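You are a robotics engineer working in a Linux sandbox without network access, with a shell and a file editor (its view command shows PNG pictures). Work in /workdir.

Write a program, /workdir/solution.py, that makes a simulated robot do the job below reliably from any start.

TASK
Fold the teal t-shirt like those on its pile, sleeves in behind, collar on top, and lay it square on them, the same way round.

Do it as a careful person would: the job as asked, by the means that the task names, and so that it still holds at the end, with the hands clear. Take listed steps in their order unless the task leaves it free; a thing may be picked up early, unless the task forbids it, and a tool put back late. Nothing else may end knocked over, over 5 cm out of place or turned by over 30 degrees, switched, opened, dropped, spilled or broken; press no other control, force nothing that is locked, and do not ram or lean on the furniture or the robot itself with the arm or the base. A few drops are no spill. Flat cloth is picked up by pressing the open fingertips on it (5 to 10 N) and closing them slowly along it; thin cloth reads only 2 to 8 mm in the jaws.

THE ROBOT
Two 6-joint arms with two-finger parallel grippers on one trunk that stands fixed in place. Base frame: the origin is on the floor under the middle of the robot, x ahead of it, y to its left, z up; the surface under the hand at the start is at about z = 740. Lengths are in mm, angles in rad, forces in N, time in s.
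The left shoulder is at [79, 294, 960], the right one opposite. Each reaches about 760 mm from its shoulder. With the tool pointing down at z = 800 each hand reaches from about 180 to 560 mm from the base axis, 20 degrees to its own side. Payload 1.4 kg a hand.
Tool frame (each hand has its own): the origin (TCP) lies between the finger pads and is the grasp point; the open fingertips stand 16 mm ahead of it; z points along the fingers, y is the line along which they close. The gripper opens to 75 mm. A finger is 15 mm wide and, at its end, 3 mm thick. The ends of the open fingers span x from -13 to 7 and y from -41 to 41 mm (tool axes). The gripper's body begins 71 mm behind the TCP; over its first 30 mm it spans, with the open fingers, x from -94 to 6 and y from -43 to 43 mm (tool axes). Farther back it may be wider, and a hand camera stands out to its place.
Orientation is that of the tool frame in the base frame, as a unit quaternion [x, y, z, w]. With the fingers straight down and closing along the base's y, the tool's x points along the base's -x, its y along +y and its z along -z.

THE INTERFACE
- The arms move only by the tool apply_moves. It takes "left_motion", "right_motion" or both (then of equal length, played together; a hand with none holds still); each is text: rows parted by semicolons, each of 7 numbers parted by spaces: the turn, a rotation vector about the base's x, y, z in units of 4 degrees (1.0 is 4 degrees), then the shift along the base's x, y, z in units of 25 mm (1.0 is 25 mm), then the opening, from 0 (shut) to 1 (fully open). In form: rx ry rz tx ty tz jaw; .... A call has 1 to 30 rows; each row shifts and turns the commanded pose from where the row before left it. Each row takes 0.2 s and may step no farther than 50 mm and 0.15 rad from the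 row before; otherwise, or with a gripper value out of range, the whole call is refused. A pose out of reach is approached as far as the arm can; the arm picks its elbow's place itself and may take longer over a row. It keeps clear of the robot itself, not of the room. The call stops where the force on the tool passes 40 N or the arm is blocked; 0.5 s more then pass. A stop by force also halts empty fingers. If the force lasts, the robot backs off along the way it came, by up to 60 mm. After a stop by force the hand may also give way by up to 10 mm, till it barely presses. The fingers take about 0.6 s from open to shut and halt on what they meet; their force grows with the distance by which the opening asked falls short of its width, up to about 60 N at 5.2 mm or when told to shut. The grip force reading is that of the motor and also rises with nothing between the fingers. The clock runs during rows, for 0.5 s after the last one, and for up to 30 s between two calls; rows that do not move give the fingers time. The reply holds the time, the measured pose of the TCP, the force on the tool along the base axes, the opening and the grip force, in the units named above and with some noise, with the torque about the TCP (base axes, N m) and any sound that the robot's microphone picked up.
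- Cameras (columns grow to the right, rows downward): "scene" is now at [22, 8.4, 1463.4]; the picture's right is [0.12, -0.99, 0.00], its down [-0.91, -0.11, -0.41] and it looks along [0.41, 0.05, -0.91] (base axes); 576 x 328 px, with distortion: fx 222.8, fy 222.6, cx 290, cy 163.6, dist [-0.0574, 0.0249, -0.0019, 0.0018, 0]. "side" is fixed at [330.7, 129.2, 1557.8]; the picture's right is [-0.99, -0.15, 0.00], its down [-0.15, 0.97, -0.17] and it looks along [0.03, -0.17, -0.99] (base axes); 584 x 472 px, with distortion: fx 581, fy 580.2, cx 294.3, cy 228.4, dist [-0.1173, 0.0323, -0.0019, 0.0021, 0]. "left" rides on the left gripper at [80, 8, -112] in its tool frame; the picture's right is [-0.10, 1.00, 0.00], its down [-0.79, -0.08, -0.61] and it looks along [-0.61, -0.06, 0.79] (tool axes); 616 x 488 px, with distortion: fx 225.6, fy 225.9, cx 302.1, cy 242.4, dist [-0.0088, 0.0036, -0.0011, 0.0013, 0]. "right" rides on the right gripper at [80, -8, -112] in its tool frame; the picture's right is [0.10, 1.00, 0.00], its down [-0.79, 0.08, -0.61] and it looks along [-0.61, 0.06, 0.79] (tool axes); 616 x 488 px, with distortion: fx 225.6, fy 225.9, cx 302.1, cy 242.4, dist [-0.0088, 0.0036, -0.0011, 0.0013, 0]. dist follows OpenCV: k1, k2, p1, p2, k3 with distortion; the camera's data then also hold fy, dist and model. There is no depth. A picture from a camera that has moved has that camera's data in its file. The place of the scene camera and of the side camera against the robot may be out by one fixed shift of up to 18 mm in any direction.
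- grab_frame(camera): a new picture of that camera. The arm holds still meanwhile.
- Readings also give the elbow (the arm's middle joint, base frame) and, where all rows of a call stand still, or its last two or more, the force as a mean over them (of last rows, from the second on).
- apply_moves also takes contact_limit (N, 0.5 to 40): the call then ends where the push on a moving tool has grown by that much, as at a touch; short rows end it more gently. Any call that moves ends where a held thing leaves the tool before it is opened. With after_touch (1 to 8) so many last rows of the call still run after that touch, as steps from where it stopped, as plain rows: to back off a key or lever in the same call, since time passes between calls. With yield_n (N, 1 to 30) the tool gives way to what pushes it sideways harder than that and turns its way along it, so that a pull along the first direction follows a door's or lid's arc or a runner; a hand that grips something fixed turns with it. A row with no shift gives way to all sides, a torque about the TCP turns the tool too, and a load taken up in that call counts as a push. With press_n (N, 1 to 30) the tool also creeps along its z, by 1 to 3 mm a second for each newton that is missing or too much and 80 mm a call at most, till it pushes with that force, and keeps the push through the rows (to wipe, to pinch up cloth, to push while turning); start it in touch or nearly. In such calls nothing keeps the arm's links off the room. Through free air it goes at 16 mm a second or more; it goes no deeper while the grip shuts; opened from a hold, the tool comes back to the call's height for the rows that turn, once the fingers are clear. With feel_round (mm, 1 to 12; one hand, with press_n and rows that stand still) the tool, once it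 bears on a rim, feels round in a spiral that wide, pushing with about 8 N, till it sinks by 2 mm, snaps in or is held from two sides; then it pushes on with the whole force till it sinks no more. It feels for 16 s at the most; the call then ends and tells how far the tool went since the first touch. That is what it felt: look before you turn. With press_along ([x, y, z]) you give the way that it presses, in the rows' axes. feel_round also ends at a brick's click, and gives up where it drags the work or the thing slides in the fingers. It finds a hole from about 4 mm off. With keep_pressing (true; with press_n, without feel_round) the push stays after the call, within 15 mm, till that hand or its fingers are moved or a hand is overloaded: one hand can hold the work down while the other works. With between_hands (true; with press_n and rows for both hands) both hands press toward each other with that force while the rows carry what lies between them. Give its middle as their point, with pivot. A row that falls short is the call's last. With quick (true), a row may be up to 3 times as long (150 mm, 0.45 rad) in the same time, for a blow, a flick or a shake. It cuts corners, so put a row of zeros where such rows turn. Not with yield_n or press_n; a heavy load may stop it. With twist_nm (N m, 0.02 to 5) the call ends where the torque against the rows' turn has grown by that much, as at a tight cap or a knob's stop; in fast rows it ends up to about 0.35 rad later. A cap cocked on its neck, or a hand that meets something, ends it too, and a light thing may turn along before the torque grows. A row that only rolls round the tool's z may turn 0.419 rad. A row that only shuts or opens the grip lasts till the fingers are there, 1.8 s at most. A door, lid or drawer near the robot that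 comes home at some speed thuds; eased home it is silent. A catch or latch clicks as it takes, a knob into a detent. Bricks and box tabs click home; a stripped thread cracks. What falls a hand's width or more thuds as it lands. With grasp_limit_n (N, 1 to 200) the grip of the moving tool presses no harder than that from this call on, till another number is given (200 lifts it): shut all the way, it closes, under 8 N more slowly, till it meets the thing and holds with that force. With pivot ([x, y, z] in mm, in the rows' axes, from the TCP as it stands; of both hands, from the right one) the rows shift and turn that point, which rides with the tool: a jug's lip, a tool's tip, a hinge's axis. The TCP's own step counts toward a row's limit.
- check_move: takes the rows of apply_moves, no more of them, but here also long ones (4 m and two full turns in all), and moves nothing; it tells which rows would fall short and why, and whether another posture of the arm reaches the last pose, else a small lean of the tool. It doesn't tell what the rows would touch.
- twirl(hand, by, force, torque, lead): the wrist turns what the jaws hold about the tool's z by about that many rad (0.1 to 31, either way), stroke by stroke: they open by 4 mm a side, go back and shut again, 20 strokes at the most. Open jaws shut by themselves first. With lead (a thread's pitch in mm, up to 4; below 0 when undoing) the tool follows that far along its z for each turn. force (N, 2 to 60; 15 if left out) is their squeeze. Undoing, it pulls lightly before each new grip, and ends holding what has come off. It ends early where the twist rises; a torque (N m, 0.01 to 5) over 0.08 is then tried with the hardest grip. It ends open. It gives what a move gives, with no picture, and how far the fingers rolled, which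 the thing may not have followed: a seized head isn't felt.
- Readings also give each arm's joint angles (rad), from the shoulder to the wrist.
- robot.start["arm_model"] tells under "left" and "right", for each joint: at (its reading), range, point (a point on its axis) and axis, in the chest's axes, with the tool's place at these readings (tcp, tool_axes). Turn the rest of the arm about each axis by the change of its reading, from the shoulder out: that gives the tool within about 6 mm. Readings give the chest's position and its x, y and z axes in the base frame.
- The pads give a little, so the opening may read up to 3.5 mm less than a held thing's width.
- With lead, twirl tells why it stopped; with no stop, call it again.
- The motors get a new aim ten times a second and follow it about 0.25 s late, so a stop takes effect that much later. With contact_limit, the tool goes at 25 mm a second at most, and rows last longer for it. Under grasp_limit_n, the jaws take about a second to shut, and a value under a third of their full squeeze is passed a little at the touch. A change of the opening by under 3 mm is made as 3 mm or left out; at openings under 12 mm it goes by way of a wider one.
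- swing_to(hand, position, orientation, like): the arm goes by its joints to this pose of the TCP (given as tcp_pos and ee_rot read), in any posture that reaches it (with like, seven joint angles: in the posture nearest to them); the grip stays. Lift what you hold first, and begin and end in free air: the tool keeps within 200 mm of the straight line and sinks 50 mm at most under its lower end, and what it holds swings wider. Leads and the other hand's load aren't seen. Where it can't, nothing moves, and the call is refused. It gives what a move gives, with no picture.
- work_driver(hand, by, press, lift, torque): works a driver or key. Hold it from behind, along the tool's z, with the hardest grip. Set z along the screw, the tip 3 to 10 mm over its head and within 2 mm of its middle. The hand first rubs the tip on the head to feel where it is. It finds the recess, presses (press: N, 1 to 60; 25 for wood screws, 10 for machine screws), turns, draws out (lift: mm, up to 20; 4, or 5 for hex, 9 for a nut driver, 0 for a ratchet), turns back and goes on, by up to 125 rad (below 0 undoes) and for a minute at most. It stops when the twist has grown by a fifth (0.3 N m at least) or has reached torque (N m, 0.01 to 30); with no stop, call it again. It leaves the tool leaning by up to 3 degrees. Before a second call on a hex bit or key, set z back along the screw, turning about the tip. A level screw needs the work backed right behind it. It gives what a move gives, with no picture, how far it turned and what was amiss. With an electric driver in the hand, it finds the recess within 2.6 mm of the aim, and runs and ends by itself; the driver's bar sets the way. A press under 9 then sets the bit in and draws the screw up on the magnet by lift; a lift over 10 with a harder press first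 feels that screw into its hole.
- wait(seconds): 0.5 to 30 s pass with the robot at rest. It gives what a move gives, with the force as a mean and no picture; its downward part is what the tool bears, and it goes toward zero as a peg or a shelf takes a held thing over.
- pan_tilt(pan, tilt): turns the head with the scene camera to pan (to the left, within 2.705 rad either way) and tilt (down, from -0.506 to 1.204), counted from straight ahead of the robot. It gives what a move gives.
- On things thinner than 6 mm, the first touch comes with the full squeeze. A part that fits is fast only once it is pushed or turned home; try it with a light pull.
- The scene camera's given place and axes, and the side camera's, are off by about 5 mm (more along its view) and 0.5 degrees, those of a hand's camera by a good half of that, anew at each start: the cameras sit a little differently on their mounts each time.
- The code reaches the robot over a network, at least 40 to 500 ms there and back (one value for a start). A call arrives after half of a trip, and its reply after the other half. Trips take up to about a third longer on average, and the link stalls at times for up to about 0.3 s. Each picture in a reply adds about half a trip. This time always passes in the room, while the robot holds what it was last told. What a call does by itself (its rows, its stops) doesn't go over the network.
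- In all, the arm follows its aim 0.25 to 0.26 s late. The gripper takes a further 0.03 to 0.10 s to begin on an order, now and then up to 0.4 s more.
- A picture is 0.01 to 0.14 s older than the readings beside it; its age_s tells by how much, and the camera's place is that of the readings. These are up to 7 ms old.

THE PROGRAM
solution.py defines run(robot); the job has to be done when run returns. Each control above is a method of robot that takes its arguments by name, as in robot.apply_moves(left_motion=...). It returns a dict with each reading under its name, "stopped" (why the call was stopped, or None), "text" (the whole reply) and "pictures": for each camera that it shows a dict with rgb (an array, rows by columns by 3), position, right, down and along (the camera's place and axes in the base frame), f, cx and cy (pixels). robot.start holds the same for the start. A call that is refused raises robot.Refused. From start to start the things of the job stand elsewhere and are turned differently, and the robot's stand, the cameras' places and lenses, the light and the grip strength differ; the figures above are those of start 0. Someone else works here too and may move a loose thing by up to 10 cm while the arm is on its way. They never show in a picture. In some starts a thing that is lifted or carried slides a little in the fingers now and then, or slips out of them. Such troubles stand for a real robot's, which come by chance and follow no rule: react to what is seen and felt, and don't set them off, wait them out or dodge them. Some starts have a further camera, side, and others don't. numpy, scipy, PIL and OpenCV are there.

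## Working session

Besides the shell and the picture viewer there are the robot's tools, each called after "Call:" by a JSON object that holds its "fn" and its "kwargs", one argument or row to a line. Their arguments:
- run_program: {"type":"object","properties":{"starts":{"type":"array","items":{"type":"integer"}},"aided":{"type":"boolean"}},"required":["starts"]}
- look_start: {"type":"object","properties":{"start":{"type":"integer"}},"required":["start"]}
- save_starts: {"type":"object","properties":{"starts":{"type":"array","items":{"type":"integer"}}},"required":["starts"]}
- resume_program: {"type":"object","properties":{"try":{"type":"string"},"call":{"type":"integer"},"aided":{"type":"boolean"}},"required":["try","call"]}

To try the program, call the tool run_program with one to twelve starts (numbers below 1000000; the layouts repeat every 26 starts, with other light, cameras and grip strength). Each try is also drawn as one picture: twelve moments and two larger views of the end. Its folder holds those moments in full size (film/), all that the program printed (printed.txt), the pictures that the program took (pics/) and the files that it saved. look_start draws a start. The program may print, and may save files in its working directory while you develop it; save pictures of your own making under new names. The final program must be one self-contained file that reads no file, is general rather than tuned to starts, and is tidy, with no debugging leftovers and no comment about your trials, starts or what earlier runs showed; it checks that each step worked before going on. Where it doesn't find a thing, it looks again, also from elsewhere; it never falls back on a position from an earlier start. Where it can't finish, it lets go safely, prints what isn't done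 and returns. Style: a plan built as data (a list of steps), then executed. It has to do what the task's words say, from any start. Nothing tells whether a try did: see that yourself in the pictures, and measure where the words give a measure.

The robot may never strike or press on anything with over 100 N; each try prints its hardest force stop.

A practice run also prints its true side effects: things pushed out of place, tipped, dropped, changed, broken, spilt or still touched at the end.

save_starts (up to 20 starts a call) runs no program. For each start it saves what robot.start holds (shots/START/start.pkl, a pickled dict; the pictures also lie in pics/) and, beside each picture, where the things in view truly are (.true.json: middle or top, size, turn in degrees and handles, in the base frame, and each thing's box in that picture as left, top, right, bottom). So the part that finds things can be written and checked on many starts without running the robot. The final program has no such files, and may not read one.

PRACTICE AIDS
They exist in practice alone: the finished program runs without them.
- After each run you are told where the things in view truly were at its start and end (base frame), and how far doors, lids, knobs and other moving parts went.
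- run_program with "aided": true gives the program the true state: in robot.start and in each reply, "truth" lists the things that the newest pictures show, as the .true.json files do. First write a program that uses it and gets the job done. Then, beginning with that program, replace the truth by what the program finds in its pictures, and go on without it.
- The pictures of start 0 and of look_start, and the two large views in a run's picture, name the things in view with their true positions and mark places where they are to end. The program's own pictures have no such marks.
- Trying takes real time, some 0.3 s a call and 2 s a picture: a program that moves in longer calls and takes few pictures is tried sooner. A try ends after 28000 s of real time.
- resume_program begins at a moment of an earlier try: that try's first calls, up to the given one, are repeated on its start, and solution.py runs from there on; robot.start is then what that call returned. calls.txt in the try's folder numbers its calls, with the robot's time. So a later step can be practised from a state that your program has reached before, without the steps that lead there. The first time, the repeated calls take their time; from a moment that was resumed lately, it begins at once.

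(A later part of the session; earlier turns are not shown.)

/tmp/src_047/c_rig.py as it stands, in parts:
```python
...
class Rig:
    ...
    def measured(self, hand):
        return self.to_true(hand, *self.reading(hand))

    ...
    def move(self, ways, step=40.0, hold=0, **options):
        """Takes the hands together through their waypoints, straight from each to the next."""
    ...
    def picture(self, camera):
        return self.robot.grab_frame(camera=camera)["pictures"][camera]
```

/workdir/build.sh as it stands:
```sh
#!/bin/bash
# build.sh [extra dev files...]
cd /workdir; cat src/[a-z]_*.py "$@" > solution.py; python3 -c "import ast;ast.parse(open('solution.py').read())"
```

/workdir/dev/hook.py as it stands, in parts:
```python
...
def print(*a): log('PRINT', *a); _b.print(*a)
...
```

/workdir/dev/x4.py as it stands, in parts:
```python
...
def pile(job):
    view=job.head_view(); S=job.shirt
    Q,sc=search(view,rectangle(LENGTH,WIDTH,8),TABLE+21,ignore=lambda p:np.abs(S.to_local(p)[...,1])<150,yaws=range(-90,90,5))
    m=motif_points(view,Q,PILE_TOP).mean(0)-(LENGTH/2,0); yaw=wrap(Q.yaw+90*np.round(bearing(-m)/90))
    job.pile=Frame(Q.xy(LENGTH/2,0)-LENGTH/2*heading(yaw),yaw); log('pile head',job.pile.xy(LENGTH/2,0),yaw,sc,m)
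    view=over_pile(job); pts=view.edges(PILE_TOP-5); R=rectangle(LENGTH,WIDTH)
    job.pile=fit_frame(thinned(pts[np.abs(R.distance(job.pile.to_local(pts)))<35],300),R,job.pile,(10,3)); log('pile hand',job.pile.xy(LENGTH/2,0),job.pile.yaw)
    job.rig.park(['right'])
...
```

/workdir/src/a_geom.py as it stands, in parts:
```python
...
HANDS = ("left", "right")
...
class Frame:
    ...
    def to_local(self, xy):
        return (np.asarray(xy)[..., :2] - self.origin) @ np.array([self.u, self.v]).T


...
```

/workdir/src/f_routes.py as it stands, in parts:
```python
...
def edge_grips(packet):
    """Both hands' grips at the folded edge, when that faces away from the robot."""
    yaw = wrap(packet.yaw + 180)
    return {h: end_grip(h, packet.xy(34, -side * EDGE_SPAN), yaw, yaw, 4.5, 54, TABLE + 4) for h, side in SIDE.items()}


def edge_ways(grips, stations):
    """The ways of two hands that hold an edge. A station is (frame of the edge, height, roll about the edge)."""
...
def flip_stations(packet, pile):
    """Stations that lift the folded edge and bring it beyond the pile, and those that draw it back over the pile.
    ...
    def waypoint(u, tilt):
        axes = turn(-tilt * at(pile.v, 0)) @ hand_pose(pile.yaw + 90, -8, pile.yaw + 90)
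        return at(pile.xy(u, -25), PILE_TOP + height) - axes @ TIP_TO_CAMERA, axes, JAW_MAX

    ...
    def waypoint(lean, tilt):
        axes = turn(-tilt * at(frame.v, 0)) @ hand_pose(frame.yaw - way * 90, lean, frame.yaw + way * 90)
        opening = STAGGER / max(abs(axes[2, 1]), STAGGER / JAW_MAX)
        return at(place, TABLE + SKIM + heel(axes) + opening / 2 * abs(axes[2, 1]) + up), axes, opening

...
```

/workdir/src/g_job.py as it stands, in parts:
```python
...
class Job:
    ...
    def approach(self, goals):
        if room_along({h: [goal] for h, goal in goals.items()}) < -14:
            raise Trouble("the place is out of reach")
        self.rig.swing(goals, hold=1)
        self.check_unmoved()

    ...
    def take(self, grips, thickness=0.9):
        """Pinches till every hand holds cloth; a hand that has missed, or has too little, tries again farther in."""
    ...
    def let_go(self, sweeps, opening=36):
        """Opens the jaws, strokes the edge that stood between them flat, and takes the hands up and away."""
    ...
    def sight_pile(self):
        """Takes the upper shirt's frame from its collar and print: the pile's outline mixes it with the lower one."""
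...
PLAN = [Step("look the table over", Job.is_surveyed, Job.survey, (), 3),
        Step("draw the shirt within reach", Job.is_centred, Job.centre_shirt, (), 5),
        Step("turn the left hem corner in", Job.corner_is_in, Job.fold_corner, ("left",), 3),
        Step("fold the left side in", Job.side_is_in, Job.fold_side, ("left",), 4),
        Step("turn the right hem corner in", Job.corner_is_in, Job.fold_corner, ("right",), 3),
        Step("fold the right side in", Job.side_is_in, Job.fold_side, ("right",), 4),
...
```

```bash
cd /workdir && cat src/g_job.py
```

```text
# ---------------------------------------------------------------- the job

HEAD_POSES = [dict(pan=-0.22, tilt=1.05), dict(pan=-0.6, tilt=1.0), dict(pan=0.15, tilt=1.0), dict(pan=-0.22, tilt=0.8)]
# Poses from which the left hand looks at the flat shirt, mirrored for the right: x, y, z, yaw, lean, toward.
SURVEY = [(330, 170, 900, -15, 0, 0), (400, 190, 850, -70, 25, -90), (540, 260, 880, -85, 15, 20),
          (650, 170, 880, -80, 42, -15), (560, 160, 840, 0, 22, -10), (350, 150, 880, 40, 8, 180)]
PRESS = dict(press_n=7, press_along=[0, 0, -1])
HEM_PLACE = vec(258, 0)         # with its hem here, both hands reach all of the shirt


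class Job:
    """The robot, what is known of the shirt and the pile, and the steps that fold the one onto the other."""

    def __init__(self, robot):
        self.rig = Rig(robot)
        self.head_pose, self.head_error = None, np.zeros(6)
        self.view = None                    # the picture on which the present move is planned
        self.shirt = self.packet = None     # the shirt's frame before and after it is folded in half
        self.halves = {"left": SHIRT_HALF, "right": SHIRT_HALF}
        self.pile = self.base = None        # the frames of the pile's upper and lower shirt
        self.home = None                    # where the lower one lay before it was slid
        self.neck = None                    # where the shirt's neck lies on the pile, in the pile's frame
        self.calibrated = self.laid = False

    # ------------------------------------------------------------ looking

    def head_view(self):
        view = View(self.rig.picture("scene"))
        view.position, view.axes = view.position + self.head_error[:3], turn(self.head_error[3:]) @ view.axes
        return view

    def hand_view(self, hand):
        view = View(self.rig.picture(hand))
        view.position, view.axes = hand_camera(hand, self.rig.reading(hand), view, self.rig.model[hand])
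        return view

    def look(self, *finders):
        """Runs the finders on a new picture, and on pictures with the head turned elsewhere if they fail."""
        for pose in HEAD_POSES:
            if pose is not self.head_pose:
                self.rig.reply, self.head_pose = self.rig.robot.pan_tilt(**pose), pose
            self.view = self.head_view()
            try:
                return [find(self.view) for find in finders]
            except Trouble:
                if pose is HEAD_POSES[-1]:
                    raise

    def check_unmoved(self):
        """Makes sure that no cloth has come to lie where the table was bare when the move was planned."""
        places = grid(Frame((0, 0), 0), np.arange(180, 900, 4.0), np.arange(-720, 480, 4.0))
        before, now = self.view, self.head_view()
        bare = cv2.erode((before.sample(before.wood, places, TABLE) > 0.5).astype(np.uint8), np.ones((5, 5))) > 0
        beside = cv2.dilate((before.sample(before.teal, places, TABLE) > 0).astype(np.uint8), np.ones((15, 15))) > 0
        if np.sum(bare & beside & (now.sample(now.teal, places, TABLE) > 0)) > 60:
            raise Trouble("something has been moved")

    def outline(self):
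        return joined(self.halves["left"], self.halves["right"])

    def on_pile(self, places):
        return self.pile is not None and np.linalg.norm(places - middle(self.pile), axis=-1) < 140

    def find_shirt(self, view):
        """Finds the shirt before it is folded in half."""
        yaws = self.shirt.yaw + np.arange(-39, 40, 3) if self.shirt else range(-180, 180, 6)
        found, match = search(view, self.outline(), CLOTH + 2, self.on_pile, yaws)
        if match < 0.45:
            raise Trouble("the shirt is not in view")
        self.shirt = found
        self.shirt = self.tracked(view, lambda u, v: u > -50)

    def tracked(self, view, keep):
        """The shirt's frame, fitted to the parts of its outline that `keep` picks by their u and v."""
        points = view.edges()
        local = self.shirt.to_local(points)
        points = points[keep(*local.T) & (np.abs(self.outline().distance(local)) < 55)]
        if len(points) < 40:
            return self.shirt
        folded = all(half is STRIP_HALF for half in self.halves.values())
        return fit_frame(thinned(points, 300), self.outline(), self.shirt, (20, 5, 2), folded)

    def find_packet(self, view):
        found, match = search(view, BOX, TABLE + 12, self.on_pile, self.packet.yaw + np.arange(-40, 41, 5))
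        if match < 0.55:
            raise Trouble("the folded shirt is not in view")
        points = view.edges(TABLE + 8)
        local = found.to_local(points)
        points = points[(np.abs(BOX.distance(local)) < 30) & (local[:, 0] < 190)]
        self.packet = fit_frame(points, BOX, found, (20, 8, 4), elastic=True)

    def find_pile(self, view):
        """Finds the pile by the print on its top, which lies toward the folded edge."""
        top = PILE_TOP + 14 * self.laid
        motif = find_motif(view, top)
        frame, outline = (self.packet, BOX) if self.packet else (self.shirt, self.outline())

        def elsewhere(places):
            away = np.linalg.norm(places - motif, axis=-1)
            near = (away > 90) & (away < 240) & (not self.laid)
            away[near] += 240 * (outline.distance(frame.to_local(places[near])) < 12)
            return away > 240

        found = search(view, BOX, (TABLE + top) / 2, elsewhere, range(-90, 90, 5))[0]
        off = wrap(self.base.yaw - found.yaw) if self.laid else bearing((LENGTH / 2, 0) - found.to_local(motif))
        guess = around(middle(found), wrap(found.yaw + 90 * np.round(off / 90)))
        self.pile, self.base = fit_pile(view, guess, motif, top, 5 if self.laid else 0.3)

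    def survey(self):
        """Finds the shirt and the pile, and measures the errors of the arms and cameras against the flat shirt."""
        rig = self.rig
        rig.park()
        self.shirt = self.pile = None
        self.look(self.find_shirt, self.find_pile)
        sights = []
        for x, y, z, yaw, lean, toward in SURVEY:
            goals = {h: (vec(x, s * y, z), hand_pose(s * yaw, lean, s * toward), JAW_MAX) for h, s in SIDE.items()}
            rig.swing(goals, hold=1)
            for hand in HANDS:
                view = View(rig.picture(hand))
                seen = camera_over_shirt(view, self.shirt, (20, 4))
                if seen:
                    sights.append((hand, rig.reading(hand), view, seen))
        rig.park()
        self.check_unmoved()
        if min(sum(sight[0] == hand for sight in sights) for hand in HANDS) < 2:
            raise Trouble("the hands' cameras don't make out the shirt")
        rig.model, self.head_error, self.shirt = calibrate(self.view, self.shirt, sights)
        self.calibrated = True

    def is_surveyed(self):
        return self.calibrated

    # ------------------------------------------------------------ taking hold and letting go

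    def approach(self, goals):
        if room_along({h: [goal] for h, goal in goals.items()}) < -14:
            raise Trouble("the place is out of reach")
        self.rig.swing(goals, hold=1)
        self.check_unmoved()

    def pinch(self, grips):
        """Presses the open fingertips on the cloth and closes them along it."""
        rig = self.rig
        rig.move({h: [g.waypoint(32)] for h, g in grips.items()})
        rig.move({h: [g.waypoint(9)] for h, g in grips.items()}, step=12)
        for _ in range(4):
            rig.play({h: [(*rig.aim[h], g.opening)] * 4 for h, g in grips.items()}, **PRESS)
            if all(rig.push(h) > 3 for h in grips):
                break
        rows = {}
        for hand, grip in grips.items():
            tip, axes = rig.aim[hand]
            rows[hand] = [(tip - at(grip.outward, 0) * (grip.opening - max(opening, 4)) / 2, axes, opening)
                          for opening in (*np.linspace(grip.opening, 14, 5)[1:], 0, 0, 0, 0)]
        rig.play(rows, **PRESS)
        if not all(map(rig.squeezes, grips)):
            rig.play({h: r[-4:] for h, r in rows.items()}, **PRESS)
        for hand in grips:
            rig.aim[hand][0][2] = rig.reading(hand)[0][2] - 1.5      # pressing has moved the aim

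    def take(self, grips, thickness=0.9):
        """Pinches till every hand holds cloth; a hand that has missed, or has too little, tries again farther in."""
        rig = self.rig
        for depth, least in ((0, thickness), (6, thickness), (14, 0.9), (22, 0.6)):
            self.pinch({h: g.deeper(depth) for h, g in grips.items()})
            grips = {h: g for h, g in grips.items() if not rig.holds(h, least)}
            if not grips:
                return
            rig.move({h: [(rig.pose(h)[0] + z * UP, g.axes, 30) for z in (6, 6, 6, 30)] for h, g in grips.items()})
        raise Trouble("the fingers get no hold of the cloth")

    def carry(self, ways, step):
        """Takes the held cloth along the ways. If a hand loses it or is stopped, the cloth is laid back."""
        rig = self.rig
        ways = {h: [(*rig.pose(h), 0)] + way for h, way in ways.items()}
        arrived = rig.move({h: way[1:] for h, way in ways.items()}, step=step)
        holding = [h for h in ways if rig.holds(h)]
        if arrived and len(holding) == len(ways):
            return
        if holding:
            passed = rig.progress(holding[0], ways[holding[0]])
            back = {h: [(tip + 6 * UP, axes, 0) for tip, axes, _ in way[passed::-1]] for h, way in ways.items()}
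            rig.move(back, step=step)
        raise Trouble("the cloth has slipped from the fingers" if len(holding) < len(ways) else "the arm was stopped")

    def let_go(self, sweeps, opening=36):
        """Opens the jaws, strokes the edge that stood between them flat, and takes the hands up and away."""
        rig, ways = self.rig, {}
        rig.move({h: [(*rig.pose(h), opening)] for h in sweeps})
        for hand, sweep in sweeps.items():
            tip, axes = rig.pose(hand)
            tips = [tip + at(sweep, z) for z in (2, 32, 85)]
            leans = LEANS @ axes
            ways[hand] = [(t, fitting(hand, [t], leans), opening) for t in tips]
        rig.move(ways, step=16)
        rig.park(sweeps)

    def withdraw(self):
        """Sets down what the hands still hold and takes them out of the way."""
        rig, ways = self.rig, {}
        for hand in filter(rig.holds, HANDS):
            tip, axes = rig.pose(hand)
            rest = (PILE_TOP if self.on_pile(tip[:2]) else TABLE) + 30
            ways[hand] = [(at(tip, min(tip[2], rest)), axes, 0)]
        if ways:
            rig.move(ways, step=16)
        low = [h for h in HANDS if rig.pose(h)[0][2] < TABLE + 130]
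        if low:
            self.let_go({h: vec(0, 0) for h in low})
        rig.park()

    # ------------------------------------------------------------ bringing the shirt within reach

    def work_place(self):
        """Where the flat shirt is to lie: in the middle, or as far beside that as the pile demands."""
        places = (Frame(HEM_PLACE + (0, y), 0) for y in range(0, 200, 10))
        return best_of(places, lambda place: clearance(SHIRT, place, self.pile) - 50)

    def part_frame(self, hand, spot):
        """The flat shirt's frame as the outline round one spot tells it. It differs where the shirt is wrinkled."""
        return self.tracked(self.view, lambda u, v: np.hypot(u - spot[0], SIDE[hand] * v - spot[1]) < 170)

    def strayed(self, frame, spot):
        """How far a spot, on the worse of the two sides, lies from its place in a frame."""
        places = {h: (spot[0], side * spot[1]) for h, side in SIDE.items()}
        return max(np.linalg.norm(self.part_frame(h, spot).xy(*uv) - frame.xy(*uv)) for h, uv in places.items())

    def is_flat(self):
        return all(self.strayed(self.shirt, end) < 14 for end in ENDS)

    def is_centred(self):
        self.look(self.find_shirt, self.find_pile)
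        du, dv = self.work_place().to_local(self.shirt.xy(240, 0)) - (240, 0)
        placed = -13 < du < 20 and abs(dv) < 35 and abs(wrap(self.shirt.yaw)) < 8
        return placed and clearance(SHIRT, self.shirt, self.pile) > 25 and self.is_flat()

    def centre_shirt(self):
        """Draws the shirt by the end that leads; a wrinkled one by the end that is most out of place."""
        goal = self.work_place()
        if self.is_flat():
            wish = 230 + 4 * (goal.xy(240, 0) - self.shirt.xy(240, 0)) @ self.shirt.u
        else:
            wish = max(ENDS, key=lambda end: self.strayed(goal, end))[0]
            goal = Frame(goal.xy(6 * np.sign(wish - 230), 0), goal.yaw)     # a little farther, to draw it taut
        spot = drag_spot(self.shirt, goal, wish)
        starts = {h: self.part_frame(h, spot) for h in HANDS}
        grips = {h: drag_grip(h, starts[h], spot) for h in HANDS}
        self.approach({h: g.waypoint(70) for h, g in grips.items()})
        self.take(grips)
        self.rig.move({h: drag_way(h, starts[h], goal, spot) for h in HANDS}, step=14)
        self.let_go({h: side * 32 * goal.v for h, side in SIDE.items()}, 30)

    # ------------------------------------------------------------ folding

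    def overhang(self, hand):
        """Points of the cloth's edge, in the shirt's frame, that lie too far to a side for the folded shirt."""
        points = self.view.edges()
        local = self.shirt.to_local(points[~self.on_pile(points)])
        out = SIDE[hand] * local[:, 1]
        return local[(out > WIDTH / 2 + 17) & (out < 275) & (np.abs(local[:, 0] - 220) < 230)]

    def look_at_side(self, hand):
        """Finds the shirt, and how far one of its sides is folded."""
        def find(view):
            shapes, matches = (SHIRT_HALF, CORNER_HALF, STRIP_HALF), []
            yaws = self.shirt.yaw + np.arange(-16, 17, 4)
            for shape in shapes:
                self.halves[hand] = shape
                matches.append(search(view, self.outline(), CLOTH + 2, self.on_pile, yaws)[1])
            self.halves[hand] = shapes[np.argmax(matches)]
            self.find_shirt(view)

        self.look(find)

    def lay_over(self, hand, grip, rest):
        """Takes the cloth at a side and lays it over toward the middle, in a low arc."""
        shirt, side = self.shirt, SIDE[hand]
        target = at(shirt.xy(rest[0], side * rest[1]), TABLE + 14)
        axes = free_axes(hand, [target], shirt.yaw, hand_pose(shirt.yaw, 30, shirt.yaw + side * 90))
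        self.take({hand: grip})
        self.carry({hand: arc(self.rig.pose(hand), (target, axes), 14)}, 40)
        self.let_go({hand: -side * 36 * shirt.v}, 16)

    def sighted_grip(self, hand, spot, keep):
        """Takes a hand over a spot of the shirt, and finds its grip there by the part of the outline that it sees."""
        self.approach({hand: side_grip(hand, self.shirt, *spot).waypoint(90)})
        return side_grip(hand, self.tracked(self.hand_view(hand), lambda u, v: keep(u, SIDE[hand] * v)), *spot)

    def corner_is_in(self, hand):
        self.look_at_side(hand)
        return self.halves[hand] is not SHIRT_HALF

    def fold_corner(self, hand):
        self.lay_over(hand, self.sighted_grip(hand, CORNER, lambda u, v: (v > -50) & (u < 400)), CORNER_REST)

    def side_is_in(self, hand):
        self.look_at_side(hand)
        return len(self.overhang(hand)) < 8

    def fold_side(self, hand):
        """Draws the sleeve across the back, which takes the side with it."""
        overhang = self.overhang(hand) * (1, SIDE[hand])
        farthest = overhang[np.argmax(overhang[:, 1])]
        if self.halves[hand] is not STRIP_HALF and farthest[1] > CUFF[1] - 25:
            self.lay_over(hand, self.sighted_grip(hand, CUFF, lambda u, v: (v > 0) & (u > 245)), SLEEVE_REST)
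        else:       # only a part still lies outside: that is laid over the fold's line
            u, v = farthest - (0, 18)
            grip = side_grip(hand, self.shirt, u, v)
            self.approach({hand: grip.waypoint(90)})
            self.lay_over(hand, grip, (u, min(186 - v, 66)))

    def hem_edge(self, v):
        """The u at which the cloth begins, at a given v."""
        along, across = self.shirt.to_local(self.view.edges(CLOTH + 2)).T
        near = along[(np.abs(across - v) < 10) & (along > -40) & (along < 90)]
        return np.percentile(near, 40) if len(near) else 0.0

    def side_edge(self, frame, u, side, z):
        """The v at which the folded cloth ends on one side, at a given u."""
        along, across = frame.to_local(self.view.edges(z)).T
        near = across[(np.abs(along - u) < 18) & (np.abs(side * across - 85) < 38)]
        return np.median(near) if len(near) else side * 85.0

    def is_halved(self):
        def find(view):
            self.packet = None
            places = grid(Frame((0, 0), 0), np.arange(180, 900, 5.0), np.arange(-400, 480, 5.0))
            covered = (view.sample(view.garment, places, CLOTH) > 0.5) & ~self.on_pile(places)
            cloth = self.shirt.to_local(places[covered])
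            along = cloth[np.abs(cloth[:, 1]) < 150, 0]
            if len(along) and np.ptp(np.percentile(along, (3, 97))) < 1.25 * LENGTH:
                self.packet = self.shirt
                self.find_packet(view)
            else:
                self.find_shirt(view)

        self.look(find)
        return self.packet is not None

    def fold_in_half(self):
        shirt, ways = self.shirt, {}
        left, right = (self.side_edge(shirt, 42, side, CLOTH + 2) for side in (1, -1))
        span = np.clip((left - right) / 2 - 20, EDGE_SPAN - 2, 68)
        v = {h: (left + right) / 2 + side * span for h, side in SIDE.items()}
        u = {h: self.hem_edge(v[h]) for h in HANDS}
        grips = {h: end_grip(h, shirt.xy(u[h] + 26, v[h]), shirt.yaw, shirt.yaw + 180, 3.5, 40, TABLE + 3)
                 for h in HANDS}
        self.approach({h: g.waypoint(70) for h, g in grips.items()})
        self.take(grips)
        for hand in HANDS:
            target = at(shirt.xy(HEM_REST[0] - u[hand], HEM_REST[1] + v[hand]), TABLE + 31)
            axes = rolled_axes(hand, [target, target + at(36 * shirt.u, 0)], grips[hand].axes, shirt.v)
            ways[hand] = arc(self.rig.pose(hand), (target, axes), 20)
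        self.carry(ways, 40)
        self.let_go({h: 36 * shirt.u for h in HANDS})

    # ------------------------------------------------------------ turning the folded shirt round

    def is_turned(self):
        self.look(self.find_packet)
        return abs(wrap(self.packet.yaw + 180)) < 25

    def turn_packet(self):
        """Drags the folded shirt by a corner till its folded edge faces away from the robot."""
        rig = self.rig
        grip, way, frames = turning_route(self.packet, self.side_edge(self.packet, 45, 1, TABLE + 8) + 5)
        self.approach({"left": grip.waypoint(70)})
        self.take({"left": grip})
        rig.move({"left": way}, step=22)
        self.packet = frames[rig.progress("left", way)]
        self.let_go({"left": -30 * heading(self.packet.yaw - DIAGONAL)})

    # ------------------------------------------------------------ sliding the pile

    def push_pile(self, plan):
        """Makes a plan's first push; only its beginning if the fingertips can't spread enough to steer the pile."""
        if not plan:
            raise Trouble("no way is found to slide the pile")
        rig, hand, push = self.rig, "right", plan[0]
        steers = min(push_waypoint(push, f)[2] for f in (0, 0.5, 1)) > 45
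        part = 1 if steers else min(1, 90 / abs(push.length))
        stages = np.linspace(0, part, 9)
        self.approach({hand: push_waypoint(push, 0, 30, 70)})
        self.home = self.home or push.start
        way = [push_waypoint(push, f) for f in stages]
        if rig.move({hand: [push_waypoint(push, 0, 30)]}, step=20):
            rig.move({hand: way}, step=12)
        reached = stages[rig.progress(hand, way)]
        self.pile = self.base = pushed(push, reached)
        rig.move({hand: [push_waypoint(push, reached, 25, up) for up in (4, 85)]}, step=25)
        rig.park([hand])

    def pile_is_near(self):
        self.look(self.find_pile, self.find_packet)
        return abs(self.pile.yaw) < 16 and flip_room(self.packet, self.pile) > -4

    def fetch_pile(self):
        """Slides the pile up beside the folded shirt, where both hands reach over it."""
        def misfit(place):
            return np.hypot((middle(place)[0] - 415) / 90, place.yaw / 16)

        def will_do(place):
            return flip_room(self.packet, around(middle(place) + (0, -8), place.yaw)) > 0

        y = self.packet.to_world(BOX.corners)[:, 1].min() - 128
        self.push_pile(plan_pushes(self.base, y, range(-10, 11, 4), misfit, will_do, y))

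    def pile_is_home(self):
        if self.home is None:
            return True
        self.look(self.find_pile)
        distance, degrees = apart(self.base, self.home)
        return distance < 32 and degrees < 20

    def return_pile(self):
        way = np.sign(middle(self.home)[1] - middle(self.base)[1])
        goal = around(middle(self.home) + (0, 10 * way), self.home.yaw)        # the arm gives as it pushes

        def plan(tolerance):
            return plan_pushes(self.base, middle(goal)[1], goal.yaw + np.arange(-20, 21, 2),
                               lambda place: np.hypot(*np.divide(apart(place, goal), tolerance)), bool, -100)

        self.push_pile(plan((20, 18)) or plan((38, 26)))

    # ------------------------------------------------------------ laying the shirt on the pile

    def look_down(self, z):
        """A hand's picture of the pile from above, and the u and v of the neck that shows on top, at height z."""
        for height in (290, 240):
            self.rig.swing({"right": overhead(self.pile, height)}, hold=2)
            view = self.hand_view("right")
            self.rig.park(["right"])
            neck = find_neck(view, self.pile, z)
            if neck is not None:
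                return view, neck
        raise Trouble("no collar shows on top of the pile")

    def sight_pile(self):
        """Takes the upper shirt's frame from its collar and print: the pile's outline mixes it with the lower one."""
        with suppress(Trouble):
            view, neck = self.look_down(PILE_TOP)
            neck = self.pile.xy(*neck)
            along = neck - find_motif(view, PILE_TOP)
            if abs(np.linalg.norm(along) - MOTIF_TO_NECK) < 20:
                self.pile = Frame(neck - NECK[0] * heading(bearing(along)), bearing(along))

    def is_laid(self):
        if not self.laid:
            self.look(self.find_pile, self.find_packet)
            return False
        self.look()
        places = grid(self.pile, np.arange(-200, 500, 5.0), np.arange(-400, 600, 5.0))
        cloth = self.pile.to_local(places[self.view.sample(self.view.garment, places, TABLE + 25) > 0.5])
        if np.sum(BOX.distance(cloth) > 90) > 150:
            raise Trouble("the shirt has not stayed on the pile")
        return True

    def lay_on_pile(self):
        """Lifts the shirt by its folded edge and lays it on the pile from the collar on, which turns it face up."""
        self.sight_pile()
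        rig, grips = self.rig, edge_grips(self.packet)
        out, back = (edge_ways(grips, stations) for stations in flip_stations(self.packet, self.pile))
        self.approach({h: g.waypoint(70) for h, g in grips.items()})
        self.take(grips, 4)
        self.carry(out, 16)
        self.laid = True
        if not rig.move(back, step=14) and any(map(rig.holds, HANDS)):       # one hand can finish it
            passed = rig.progress("left", back["left"])
            rig.move({h: way[passed:] for h, way in back.items()}, step=14)
        self.let_go({h: -33 * self.pile.u for h in HANDS})

    def is_square(self):
        self.neck = self.look_down(PILE_TOP + 8)[1]
        du, dv = self.neck - NECK
        return du < 24 and abs(dv) < 18

    def pull_square(self):
        rig = self.rig
        grip, shift = squaring_pull(self.pile, self.neck - NECK)
        self.look()
        self.approach({"right": grip.waypoint(70)})
        self.take({"right": grip})
        tip = rig.pose("right")[0] + 8 * UP
        rig.move({"right": [(tip, grip.axes, 0), (tip + at(shift, 0), grip.axes, 0)]}, step=8)
        self.let_go({"right": 30 * grip.outward}, 30)


# ---------------------------------------------------------------- the plan

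Step = namedtuple("Step", "name is_done act arguments tries always", defaults=[False])

PLAN = [Step("look the table over", Job.is_surveyed, Job.survey, (), 3),
        Step("draw the shirt within reach", Job.is_centred, Job.centre_shirt, (), 5),
        Step("turn the left hem corner in", Job.corner_is_in, Job.fold_corner, ("left",), 3),
        Step("fold the left side in", Job.side_is_in, Job.fold_side, ("left",), 4),
        Step("turn the right hem corner in", Job.corner_is_in, Job.fold_corner, ("right",), 3),
        Step("fold the right side in", Job.side_is_in, Job.fold_side, ("right",), 4),
        Step("fold the hem up to the collar", Job.is_halved, Job.fold_in_half, (), 4),
        Step("turn the folded shirt round", Job.is_turned, Job.turn_packet, (), 4),
        Step("slide the pile within reach", Job.pile_is_near, Job.fetch_pile, (), 9),
        Step("lay the shirt on the pile", Job.is_laid, Job.lay_on_pile, (), 3),
        Step("pull it square on the pile", Job.is_square, Job.pull_square, (), 3),
        Step("slide the pile back", Job.pile_is_home, Job.return_pile, (), 9, always=True)]


def carry_out(job, step):
    """Looks whether a step is done and acts if it isn't, over and over. False when its tries are used up."""
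    for left in range(step.tries, -1, -1):
        try:
            if step.is_done(job, *step.arguments):
                return True
            if left:
                step.act(job, *step.arguments)
        except (Trouble, job.rig.robot.Refused) as trouble:
            print(f"{step.name}: {trouble}")
            with suppress(Trouble, job.rig.robot.Refused):
                job.withdraw()
    return False


def run(robot):
    job, undone = Job(robot), []
    for step in PLAN:
        if (undone and not step.always) or not carry_out(job, step):
            undone.append(step.name)
    if undone:
        print("Not done: " + "; ".join(undone))
```

```bash
cd /workdir && cat dev/mkmulti.py | head -60; cat dev/hook.py | head -90; ls runs | tail -14; python3 tools/laystat.py 052 2>&1 | tail -16
```

```text
# mkmulti.py out.py stepname first last RUN... : experiment file that resumes after the named step of any of these runs
import sys,re
out,name,first,last=sys.argv[1:5]; D={}
for r in sys.argv[5:]:
    L=open(f'/workdir/runs/{r}/log.txt').read().split('== '+name)[1].split('\n')
    S=eval([l for l in L if l.startswith('STATE')][0][6:]); S['halves']={h:2*int(f) if isinstance(f,bool) else f for h,f in S['halves'].items()}
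    C={int(l.split()[0]):l.split() for l in open(f'/workdir/runs/{r}/calls.txt') if l[0].isdigit()}
    n=S['n']+2; S['n']=n; assert C[n][3]=='wait'; D[float(C[n][1])]=S; print(r,'resume at',n,C[n][1])
open(out,'w').write(f'STATES={D!r}\ndef run(robot):\n    t=robot.start["t"]; dev_run(robot,PLAN[{first}:{last}],STATES[min(STATES,key=lambda k:abs(k-t))])\n')


# ================= DEV ONLY
import time as _time, builtins as _b
np.set_printoptions(precision=1, suppress=True, linewidth=250)
_LOG = open('log.txt', 'w')
def log(*a): _b.print(*a, file=_LOG, flush=True)
def print(*a): log('PRINT', *a); _b.print(*a)
class Spy:
    def __init__(s, robot, n0=0): s.r = robot; s.start = robot.start; s.Refused = robot.Refused; s.n = n0; s.truth = robot.start.get('truth'); s.job = None
    def __getattr__(s, name):
        f = getattr(s.r, name)
        def call(**k):
            import sys
            fr = sys._getframe(1); who = []
            while fr and len(who) < 5:
                if fr.f_code.co_name not in ('play', 'move', 'picture', '<dictcomp>', '<listcomp>'): who.append(fr.f_code.co_name)
                fr = fr.f_back
            L = f(**k); s.n += 1; s.truth = L.get('truth', s.truth)
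            o = f"[{s.n}] {'<'.join(who[:2])} {k.get('camera', '')}"
            if 't' in L:
                o += f" t={L['t']:.0f}"
                for h in HANDS:
                    if h + '_motion' in k:
                        rig = s.job.rig; R = Rot.from_quat(L[h + '_ee_rot']).as_matrix(); p = np.array(L[h + '_tcp_pos']) + R @ TCP_TO_TIP
                        o += f" |{h[0]}{k[h + '_motion'].count(';') + 1} {rig.to_true(h, p, R)[0].round()} e{(p - rig.aim[h][0]).round()} F{np.round(L[h + '_ft_force'])} w{L[h + '_gripper_width']} g{L[h + '_grasp_force']:.0f}".replace('. ', ' ').replace('.]', ']')
                        ae = angle_between(R, rig.aim[h][1])
                        if ae > 3: o += f" A{ae:.0f} q{np.round(L[h + '_joint angles'], 2).tolist()} want{inverse(h, *rig.aim[h])[0].round(2).tolist()}"
                if L.get('stopped'): o += ' STOP ' + str(L['stopped'])
                for l in L['text'].split('\n'):
                    if not l.startswith(('stops so', 't:', 'left_', 'right_', 'left joints', 'right joints', 'chest', 'head pan')) and l.strip() and not L.get('stopped'): o += '\n     >> ' + l[:200]
            log(o)
            return L
        return call
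FR=('shirt','packet','pile','base','home')
def say(job):
    sp = job.rig.robot
    log('   est', '; '.join(f"{k} {(getattr(job,k).origin if k in ('shirt','packet') else middle(getattr(job,k))).round()} {getattr(job,k).yaw:.0f}" for k in FR if getattr(job,k,None)))
    for t in sp.truth or []:
        if t['name'] == 'teal t-shirt': log('   truth', {k: t[k] for k in ('own_corners', 'neck', 'top_z', 'corners', 'centre', 'lies_open') if k in t})
        elif t['name'].startswith('folded'): log('   truth pile', t['centre'], t['yaw']+90)
def dump(job):
    log('STATE', repr(dict(model={h: job.rig.model[h].round(3).tolist() for h in HANDS}, head=job.head_error.round(3).tolist(),
        **{k:getattr(job,k) and [*getattr(job,k).origin.round(1).tolist(), round(float(getattr(job,k).yaw), 2)] for k in FR}, halves={h:[SHIRT_HALF,CORNER_HALF,STRIP_HALF].index(job.halves[h]) for h in HANDS}, n=job.rig.robot.n, laid=job.laid,
        aim={h: (job.rig.aim[h][0].round(3).tolist(), Rot.from_matrix(job.rig.aim[h][1]).as_quat().round(6).tolist()) for h in HANDS})))
def restore(job, S):
    job.rig.model = {h: np.array(S['model'][h]) for h in HANDS}; job.head_error = np.array(S['head']); job.halves={h:[SHIRT_HALF,CORNER_HALF,STRIP_HALF][f] for h,f in S['halves'].items()}
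    for k in FR: setattr(job,k,S[k] and Frame(S[k][:2],S[k][2]))
    job.rig.aim = {h: (np.array(S['aim'][h][0]), Rot.from_quat(S['aim'][h][1]).as_matrix()) for h in HANDS}; job.rig.robot.n = S['n']; job.calibrated = True; job.head_pose = HEAD_POSES[0]; job.laid = S.get('laid', False)
def side(job):
    job.rig.picture('scene'); _T=job.rig.robot.r.wait(seconds=0.5); job.rig.robot.n+=1; job.rig.robot.truth=_T.get('truth',job.rig.robot.truth)
    try: job.rig.picture('side')
    except Exception as e: pass
def dev_run(robot, plan, S=None):
    t0 = _time.time(); sp = Spy(robot); job = sp.job = Job(sp)
    if S: restore(job, S)
    say(job)
    for step in plan:
        log('==', step.name); c = _time.process_time()
        def done(job, *a, f=step.is_done):
            r = f(job, *a); log('   done?', r); say(job); return r
        try: ok = carry_out(job, step._replace(is_done=done))
        except Exception as e:
            import traceback; log(traceback.format_exc()); _b.print('BUG', step.name, repr(e)[:100]); break
        dump(job); side(job); say(job); log('   cpu %.1f' % (_time.process_time() - c))
        if not ok: log('FAILED'); _b.print('FAILED', step.name); break
    log('wall', _time.time() - t0)
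    return job
def run(robot): dev_run(robot, PLAN)
_NT=[0]
def top_pic(view, pile, name):
    v=view; P=grid(pile,np.arange(275,-45,-1.),np.arange(140,-140,-1.))
    im=cv2.remap(v.rgb[:,:,::-1].astype(np.uint8), *np.moveaxis(v.pixels(np.dstack([P,np.full(P.shape[:2],PILE_TOP+10)])).astype(np.float32),-1,0), cv2.INTER_CUBIC)
    cv2.imwrite(name+'.png',im); cv2.imwrite('toplast.png',im)
    import pickle; pickle.dump(dict(rgb=v.rgb.astype(np.uint8),position=v.position,right=v.axes[:,0],down=v.axes[:,1],along=v.axes[:,2],f=v.lens[0,0],fy=v.lens[1,1],cx=v.lens[0,2],cy=v.lens[1,2],dist=v.dist,pile=[*pile.origin,pile.yaw]),open(name+'.pkl','wb'))
def find_neck(view, pile, z, f=find_neck):
    _NT[0]+=z>PILE_TOP; top_pic(view, pile, 'top%d'%(_NT[0] if z>PILE_TOP else 0)); r=f(view,pile,z); log('   NECK',r if r is None else r-NECK); return r
def _sight(job, f=Job.sight_pile):
    p=job.pile; f(job); job.rig.picture('scene'); T=job.rig.robot.r.wait(seconds=0.5).get('truth',[]); job.rig.robot.n+=1
    log('   SIGHT head',middle(p),round(p.yaw,1),'hand',middle(job.pile),round(job.pile.yaw,1),'true',[(t['centre'],t['yaw']+90) for t in T if t['name'].startswith('folded')])
Job.sight_pile=_sight
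050_start154
051_start130
052_start156
052_start158
052_start163
052_start166
052_start169
052_start170
052_start173
052_start174
052_start176
052_start181
052_start182
052_start202
052_156  neck   0 motif   7 u 223 | packet neck  -5 hem -28 cuff  -3 L 217 | yaw  -4 pile   8 from 225 201 dw -2.2
052_158  neck  28 motif  10 u 220 | packet neck  -2 hem -16 cuff -11 L 218 | yaw  -6 pile  -0 from 186 228 dw  0.4
052_163  neck  31 motif  11 u 225 | packet neck   3 hem   1 cuff   9 L 222 | yaw   4 pile   8 from 179 229 dw -0.2
052_166  neck  -5 motif  -1 u 228 | packet neck  -4 hem -28 cuff  -8 L 222 | yaw  -6 pile  15 from 222 210 dw -0.3
052_169  neck  -5 motif  -4 u 231 | packet neck  -4 hem -24 cuff -14 L 215 | yaw  -0 pile  10 from 197 218 dw -0.3
052_170  neck  20 motif   5 u 230 | packet neck  -3 hem -14 cuff  -5 L 220 | yaw  -9 pile  -0 from 259 224 dw -0.4
052_173  neck   0 motif   7 u 225 | packet neck  -1 hem -20 cuff  -9 L 216 | yaw  -4 pile   3 from 185 226 dw -0.5
052_174  neck -20 motif -11 u 225 | packet neck   4 hem -14 cuff   2 L 203 | yaw   3 pile   4 from 204 234 dw -3.3
052_176  neck -11 motif  -4 u 235 | packet neck  -3 hem -12 cuff  -8 L 228 | yaw -11 pile  14 from 208 218 dw -4.3
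052_181  neck  25 motif   7 u 223 | packet neck  22 hem  -3 cuff  16 L 221 | yaw   2 pile   8 from 201 224 dw -0.5
052_182  neck  12 motif   7 u 226 | packet neck  -4 hem -27 cuff   3 L 220 | yaw -10 pile   4 from 201 219 dw  0.6
052_202  neck  -5 motif  -0 u 230 | packet neck  -2 hem  -4 cuff  -0 L 224 | yaw  -2 pile  15 from 224 201 dw -4.0
12 mean [  5.83   2.82 226.75   0.16 -15.69  -2.34 218.84  -3.63   7.22 207.6  219.39  -1.25]
std [16.08  6.58  4.    7.06  9.68  8.3   5.88  4.82  5.19 21.35 10.13  1.66]
12 corr [ 1.    0.87 -0.49  0.35  0.37  0.39  0.3   0.07 -0.46 -0.18  0.31  0.67]
```

```bash
cd /workdir && cat src/c_rig.py
```

```text
# ---------------------------------------------------------------- moving the hands

class Rig:
    """Moves the hands between true poses. A waypoint is (fingertips, tool axes, opening in mm)."""

    def __init__(self, robot):
        self.robot, self.reply = robot, robot.start
        self.model = {h: np.zeros(14) for h in HANDS}      # joint errors (8) and the camera's seat (6)
        self.aim = {h: self.reading(h) for h in HANDS}
        self.opening = {h: float(self.reply[h + "_gripper_width"]) for h in HANDS}

    def reading(self, hand):
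        axes = Rot.from_quat(self.reply[hand + "_ee_rot"]).as_matrix()
        return vec(*self.reply[hand + "_tcp_pos"]) + axes @ TCP_TO_TIP, axes

    def to_true(self, hand, tip, axes):
        q = inverse(hand, tip, axes)[0]
        return forward(hand, q + joint_error(q, self.model[hand]))[:2]

    def to_read(self, hand, tip, axes):
        q = inverse(hand, tip, axes)[0]
        return forward(hand, q - joint_error(q - joint_error(q, self.model[hand]), self.model[hand]))[:2]

    def pose(self, hand):
        """The true pose that the hand was last sent to."""
        return self.to_true(hand, *self.aim[hand])

    def measured(self, hand):
        return self.to_true(hand, *self.reading(hand))

    def holds(self, hand, least=0.6):
        """Whether the shut jaws have cloth of some thickness between them."""
        return self.opening[hand] == 0 and self.reply[hand + "_gripper_width"] > least

    def squeezes(self, hand):
        return self.reply[hand + "_grasp_force"] > 2.5

    def push(self, hand):
        return self.reply[hand + "_ft_force"][2]

    def resync(self, hands):
        for hand in hands:
            self.aim[hand] = self.reading(hand)

    def play(self, rows, **options):
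        """Sends rows of (fingertips, axes, opening) as the motors read them. False if the arm fell short."""
        count = len(next(iter(rows.values())))
        for first in range(0, count, 30):
            motions = {}
            for hand, poses in rows.items():
                lines = []
                for tip, axes, opening in poses[first:first + 30]:
                    old_tip, old_axes = self.aim[hand]
                    spin = Rot.from_matrix(axes @ old_axes.T).as_rotvec(degrees=True) / 4
                    shift = (tip - old_tip - (axes - old_axes) @ TCP_TO_TIP) / 25
                    lines.append(" ".join(f"{x:.4f}" for x in (*spin, *shift, min(1, opening / JAW_MAX))))
                    self.aim[hand], self.opening[hand] = (tip, axes), opening
                motions[hand + "_motion"] = "; ".join(lines)
            self.reply = self.robot.apply_moves(**motions, **options)
            short = [h for h in rows if h + " hand out of reach" in self.reply["text"]]
            if self.reply["stopped"] or short:
                self.resync(rows if self.reply["stopped"] else short)
                return False
        return True

    def move(self, ways, step=40.0, hold=0, **options):
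        """Takes the hands together through their waypoints, straight from each to the next."""
        rows = {h: [] for h in ways}
        last = {h: self.aim[h] for h in ways}
        for k in range(max(map(len, ways.values()))):
            goal = {h: way[min(k, len(way) - 1)] for h, way in ways.items()}
            read = {h: self.to_read(h, *goal[h][:2]) for h in ways}
            count = int(np.ceil(max(1, *(max(np.linalg.norm(read[h][0] - last[h][0]) / step,
                                             angle_between(read[h][1], last[h][1]) / 8) for h in ways))))
            for h in ways:
                spin = Rot.from_matrix(read[h][1] @ last[h][1].T).as_rotvec(degrees=True)
                rows[h] += [(last[h][0] + f * (read[h][0] - last[h][0]), turn(f * spin) @ last[h][1], goal[h][2])
                            for f in np.arange(1, count + 1) / count]
            last = read
        return self.play({h: r + r[-1:] * hold for h, r in rows.items()}, **options)

    def swing_way(self, hand, goal):
        """Waypoints to a goal by an even turn of all joints, raised where that would come too low."""
        start = inverse(hand, *self.pose(hand))[0]
        end = inverse(hand, *goal[:2])[0]
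        ends = [forward(hand, q)[0] for q in (start, end)]
        lowest = min(ends[0][2], ends[1][2], TABLE + 110) - 5
        fine = np.linspace(0, 1, 41)
        for raised in np.arange(0, 0.6, 0.1):
            poses = [forward(hand, start + f * (end - start) - vec(0, raised * np.sin(np.pi * f), 0, 0, 0, 0))[:2]
                     for f in fine]
            if all(tip[2] > lowest and slack(hand, tip, axes) > -14 for tip, axes in poses[4:-4:2]):
                break
        else:
            poses = [forward(hand, start + f * (end - start))[:2] for f in fine]
        rows = np.cumsum([0] + [max(np.linalg.norm(b[0] - a[0]) / 42, angle_between(a[1], b[1]) / 7.3)
                                for a, b in zip(poses, poses[1:])])
        count = max(1, int(np.ceil(rows[-1])))
        joints = np.array([inverse(hand, *p)[0] for p in poses])
        return [(*forward(hand, vec(*(np.interp(r, rows, column) for column in joints.T)))[:2], goal[2])
                for r in np.arange(1, count + 1) / count * rows[-1]]

    def swing(self, goals, hold=0):
        """Takes the hands through free air to their goals, and makes sure that they have arrived."""
        for _ in range(3):
            self.move({h: self.swing_way(h, goal) for h, goal in goals.items()}, step=46, hold=hold)
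            goals = {h: goal for h, goal in goals.items() if not self.is_at(h, goal)}
            if not goals:
                return
        raise Trouble("the %s hand cannot get to its place" % next(iter(goals)))

    def is_at(self, hand, goal):
        tip, axes = self.measured(hand)
        return np.linalg.norm(tip - goal[0]) < 12 and angle_between(axes, goal[1]) < 4

    def progress(self, hand, way):
        """The number of the waypoint to which the hand is nearest."""
        tip = self.measured(hand)[0]
        return int(np.argmin([np.linalg.norm(waypoint[0] - tip) for waypoint in way]))

    def park(self, hands=HANDS):
        """Moves the hands to the sides, where they hide nothing from the head's camera."""
        goals = {}
        for hand in hands:
            outward = 35 if hand == "left" else -72
            goals[hand] = (at(ARM_BASE[hand][:2] + 270 * heading(outward), 950), hand_pose(outward), 40)
        self.swing(goals)

    def picture(self, camera):
        return self.robot.grab_frame(camera=camera)["pictures"][camera]
```

```bash
cd /workdir && python3 tools/laystat.py 047 050 052 2>&1 | tail -3; cat tools/laystat.py | head -30; python3 - <<'E'
import cv2,numpy as np,glob
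ims=[]
for s in (158,163,170,181,174,176):
    im=cv2.imread(f'runs/052_start{s}/top1.png'); cv2.putText(im,str(s),(4,16),0,0.5,(255,255,255),1); ims.append(im)
cv2.imwrite('view/a.png',np.hstack(ims))
E
```

```text
34 mean [  2.29   2.57 225.03  -0.76 -16.96  -2.57 218.05  -3.72   5.79 206.68 223.85  -1.2 ]
std [15.18  6.86  6.2   5.98  9.04  7.25  6.72  6.24  5.37 19.56 11.95  2.17]
23 corr [ 1.    0.84 -0.34  0.24  0.27  0.12  0.1   0.36 -0.33 -0.25  0.38  0.45]
import sys,glob,re,pickle
exec(''.join(open(f).read() for f in sorted(glob.glob('/workdir/src/[a-z]_*.py'))))
R=[]
for r in sys.argv[1:]:
  for d in sorted(glob.glob(f'/workdir/runs/{r}_*')):
    T=open(d+'/log.txt').read()
    if '== lay' not in T or d.endswith(('045_start15','050_start130')): continue
    pre,post=T.split('== lay'); post=post.split('\n== ')[0]
    S=eval([l for l in post.split('\n') if l.startswith('STATE')][0][6:]); pk=Frame(S['packet'][:2],S['packet'][2]); pl=Frame(S['pile'][:2],S['pile'][2])
    t=[l for l in pre.split('\n') if l.startswith('   truth {')]
    p=pickle.load(open(d+'/top1.pkl','rb')); v=View(p); n=find_neck(v,pl,PILE_TOP+8); m=pl.to_local(find_motif(v,PILE_TOP+15))
    if t: t=eval(t[-1][9:]); nv=-pk.to_local(t['neck'])[1]; hv=-pk.to_local(np.mean(t['own_corners'][:2],0))[1]; cv=-pk.to_local(np.mean(t['own_corners'][2:],0))[1]; L=pk.to_local(t['neck'])[0]
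    else: nv=hv=cv=L=np.nan
    w=[re.findall(r' w([\d.]+)',l) for l in post.split('\n') if ' lay_on_pile<' in l and '|l' in l]; w=[float(x) for x in w[-1]] if w else [np.nan]*2
    st=Frame(pk.xy(30,0),wrap(pk.yaw+180)); side=pl.to_local(st.origin)
    R.append([n[1],m[1],n[0],nv,hv,cv,L,st.yaw,pl.yaw,*side,w[0]-w[1]])
    if len(sys.argv)<3 or abs(n[1])>17: print(d[-12:].replace('start','').split('/')[-1].ljust(8),'neck %3.0f motif %3.0f u %3.0f | packet neck %3.0f hem %3.0f cuff %3.0f L %3.0f | yaw %3.0f pile %3.0f from %3.0f %3.0f dw %4.1f'%tuple(R[-1]))
R=np.array(R); np.set_printoptions(precision=2,suppress=True,linewidth=200); np.save('/tmp/lay.npy',R)
print(len(R),'mean',np.nanmean(R,0)); print('std',np.nanstd(R,0)); ok=~np.isnan(R).any(1); print(ok.sum(),'corr',np.corrcoef(R[ok].T)[0])
```

View /workdir/view/a.png

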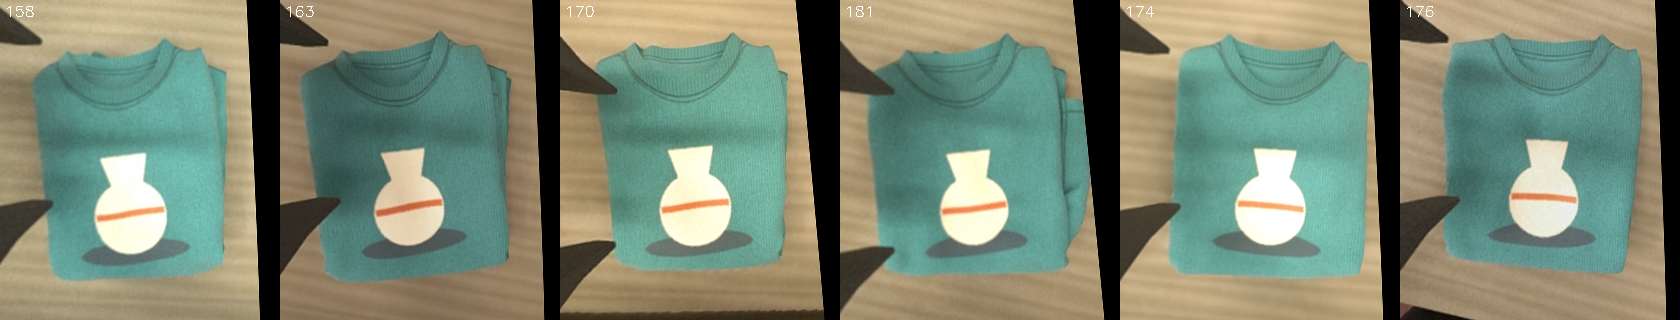

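```bash
cd /workdir && python3 dev/mkmulti.py dev/m17.py "slide the pile within reach" 9 10 052_start163 052_start158 052_start174 052_start170 052_start176 && cat > dev/x17.py <<'E'
def where(job, tag):
    sp = job.rig.robot; job.rig.picture('scene'); T = sp.r.wait(seconds=0.5).get('truth', []); sp.n += 1
    for t in T:
        if t['name'] == 'teal t-shirt':
            L = lambda p: job.pile.to_local(np.array(p)[..., :2]).round().astype(int).tolist()
            _b.print(tag, 'hands', L((job.rig.measured('left')[0] + job.rig.measured('right')[0]) / 2), 'neck', L(t['neck']), 'hem', L(t['own_corners'][:2]), 'w', job.rig.reply['left_gripper_width'], job.rig.reply['right_gripper_width'])
def lay_x(self):
    self.sight_pile()
    rig, grips = self.rig, edge_grips(self.packet)
    so, sb = flip_stations(self.packet, self.pile)
    self.approach({h: g.waypoint(70) for h, g in grips.items()})
    where(self, 'flat')
    self.take(grips, 4)
    where(self, 'held')
    for tag, st in (('beside', so[:3]), ('past', so[3:-1]), ('beyond', so[-1:])):
        rig.move(edge_ways(grips, st), step=16); where(self, tag)
    self.laid = True
    for k, s in enumerate(sb):
        rig.move(edge_ways(grips, [s]), step=14); where(self, 'back%d' % k)
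    self.let_go({h: -33 * self.pile.u for h in HANDS}); where(self, 'end')
PLAN[9] = PLAN[9]._replace(act=lay_x)
E
./build.sh dev/hook.py dev/x17.py dev/m17.py
```

```text
052_start163 resume at 172 279.0
052_start158 resume at 169 320.4
052_start174 resume at 168 258.6
052_start170 resume at 155 271.9
052_start176 resume at 174 288.3
```

Call:
{"fn": "resume_program", "kwargs": {
  "try": "052_start163",
  "call": 172,
  "aided": true
}}

```text
start 163: the program ran to its end; ended at 349 s after 52 calls; force stops 0; side effects: tee pile was pushed out of place; picture: runs/053_start163/film.png
truly, at the start (base frame, mm): teal t-shirt middle [519.0, 104.0, 742.0], its own corners (two of the hem, then the upper outer ends) [[294.0, -70.0, 742.0], [282.0, 262.0, 742.0], [625.0, 360.0, 743.0], [643.0, -144.0, 743.0]], the middle of its top edge [722.0, 111.0, 742.0], 100% lying open; folded teal t-shirt middle [498.0, -426.0, 771.0], turned -108.0 degrees; folded teal t-shirt middle [507.0, -424.0, 750.0], turned -110.0 degrees
truly, at the end (base frame, mm): teal t-shirt middle [415.0, -150.0, 794.0], its own corners (two of the hem, then the upper outer ends) [[479.0, -89.0, 787.0], [502.0, -172.0, 789.0], [439.0, -84.0, 805.0], [477.0, -177.0, 791.0]], the middle of its top edge [533.0, -113.0, 783.0], 30% lying open
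flat hands [202, 228] neck [-11, 244] hem [[15, 281], [17, 199]] w 53.9 53.9
held hands [187, 229] neck [-5, 245] hem [[23, 283], [25, 198]] w 8.4 7.0
beside hands [328, 229] neck [201, 238] hem [[219, 278], [232, 194]] w 7.3 6.6
past hands [324, -18] neck [270, 53] hem [[302, 73], [274, 7]] w 7.3 6.6
beyond hands [324, -1] neck [266, 55] hem [[298, 81], [274, 9]] w 7.3 6.6
back0 hands [289, 0] neck [265, 55] hem [[291, 84], [273, 9]] w 7.0 6.6
back1 hands [231, -1] neck [264, 53] hem [[276, 81], [271, 3]] w 7.0 6.6
back2 hands [171, 0] neck [266, 44] hem [[256, 71], [267, -9]] w 7.0 6.6
back3 hands [101, -1] neck [250, 39] hem [[227, 73], [242, -12]] w 7.0 6.6
back4 hands [50, -1] neck [243, 36] hem [[196, 68], [208, -18]] w 7.0 6.6
back5 hands [23, -2] neck [227, 34] hem [[177, 65], [187, -19]] w 7.0 6.6
end hands [-81, 140] neck [227, 34] hem [[177, 65], [188, -20]] w 40.0 39.6
```

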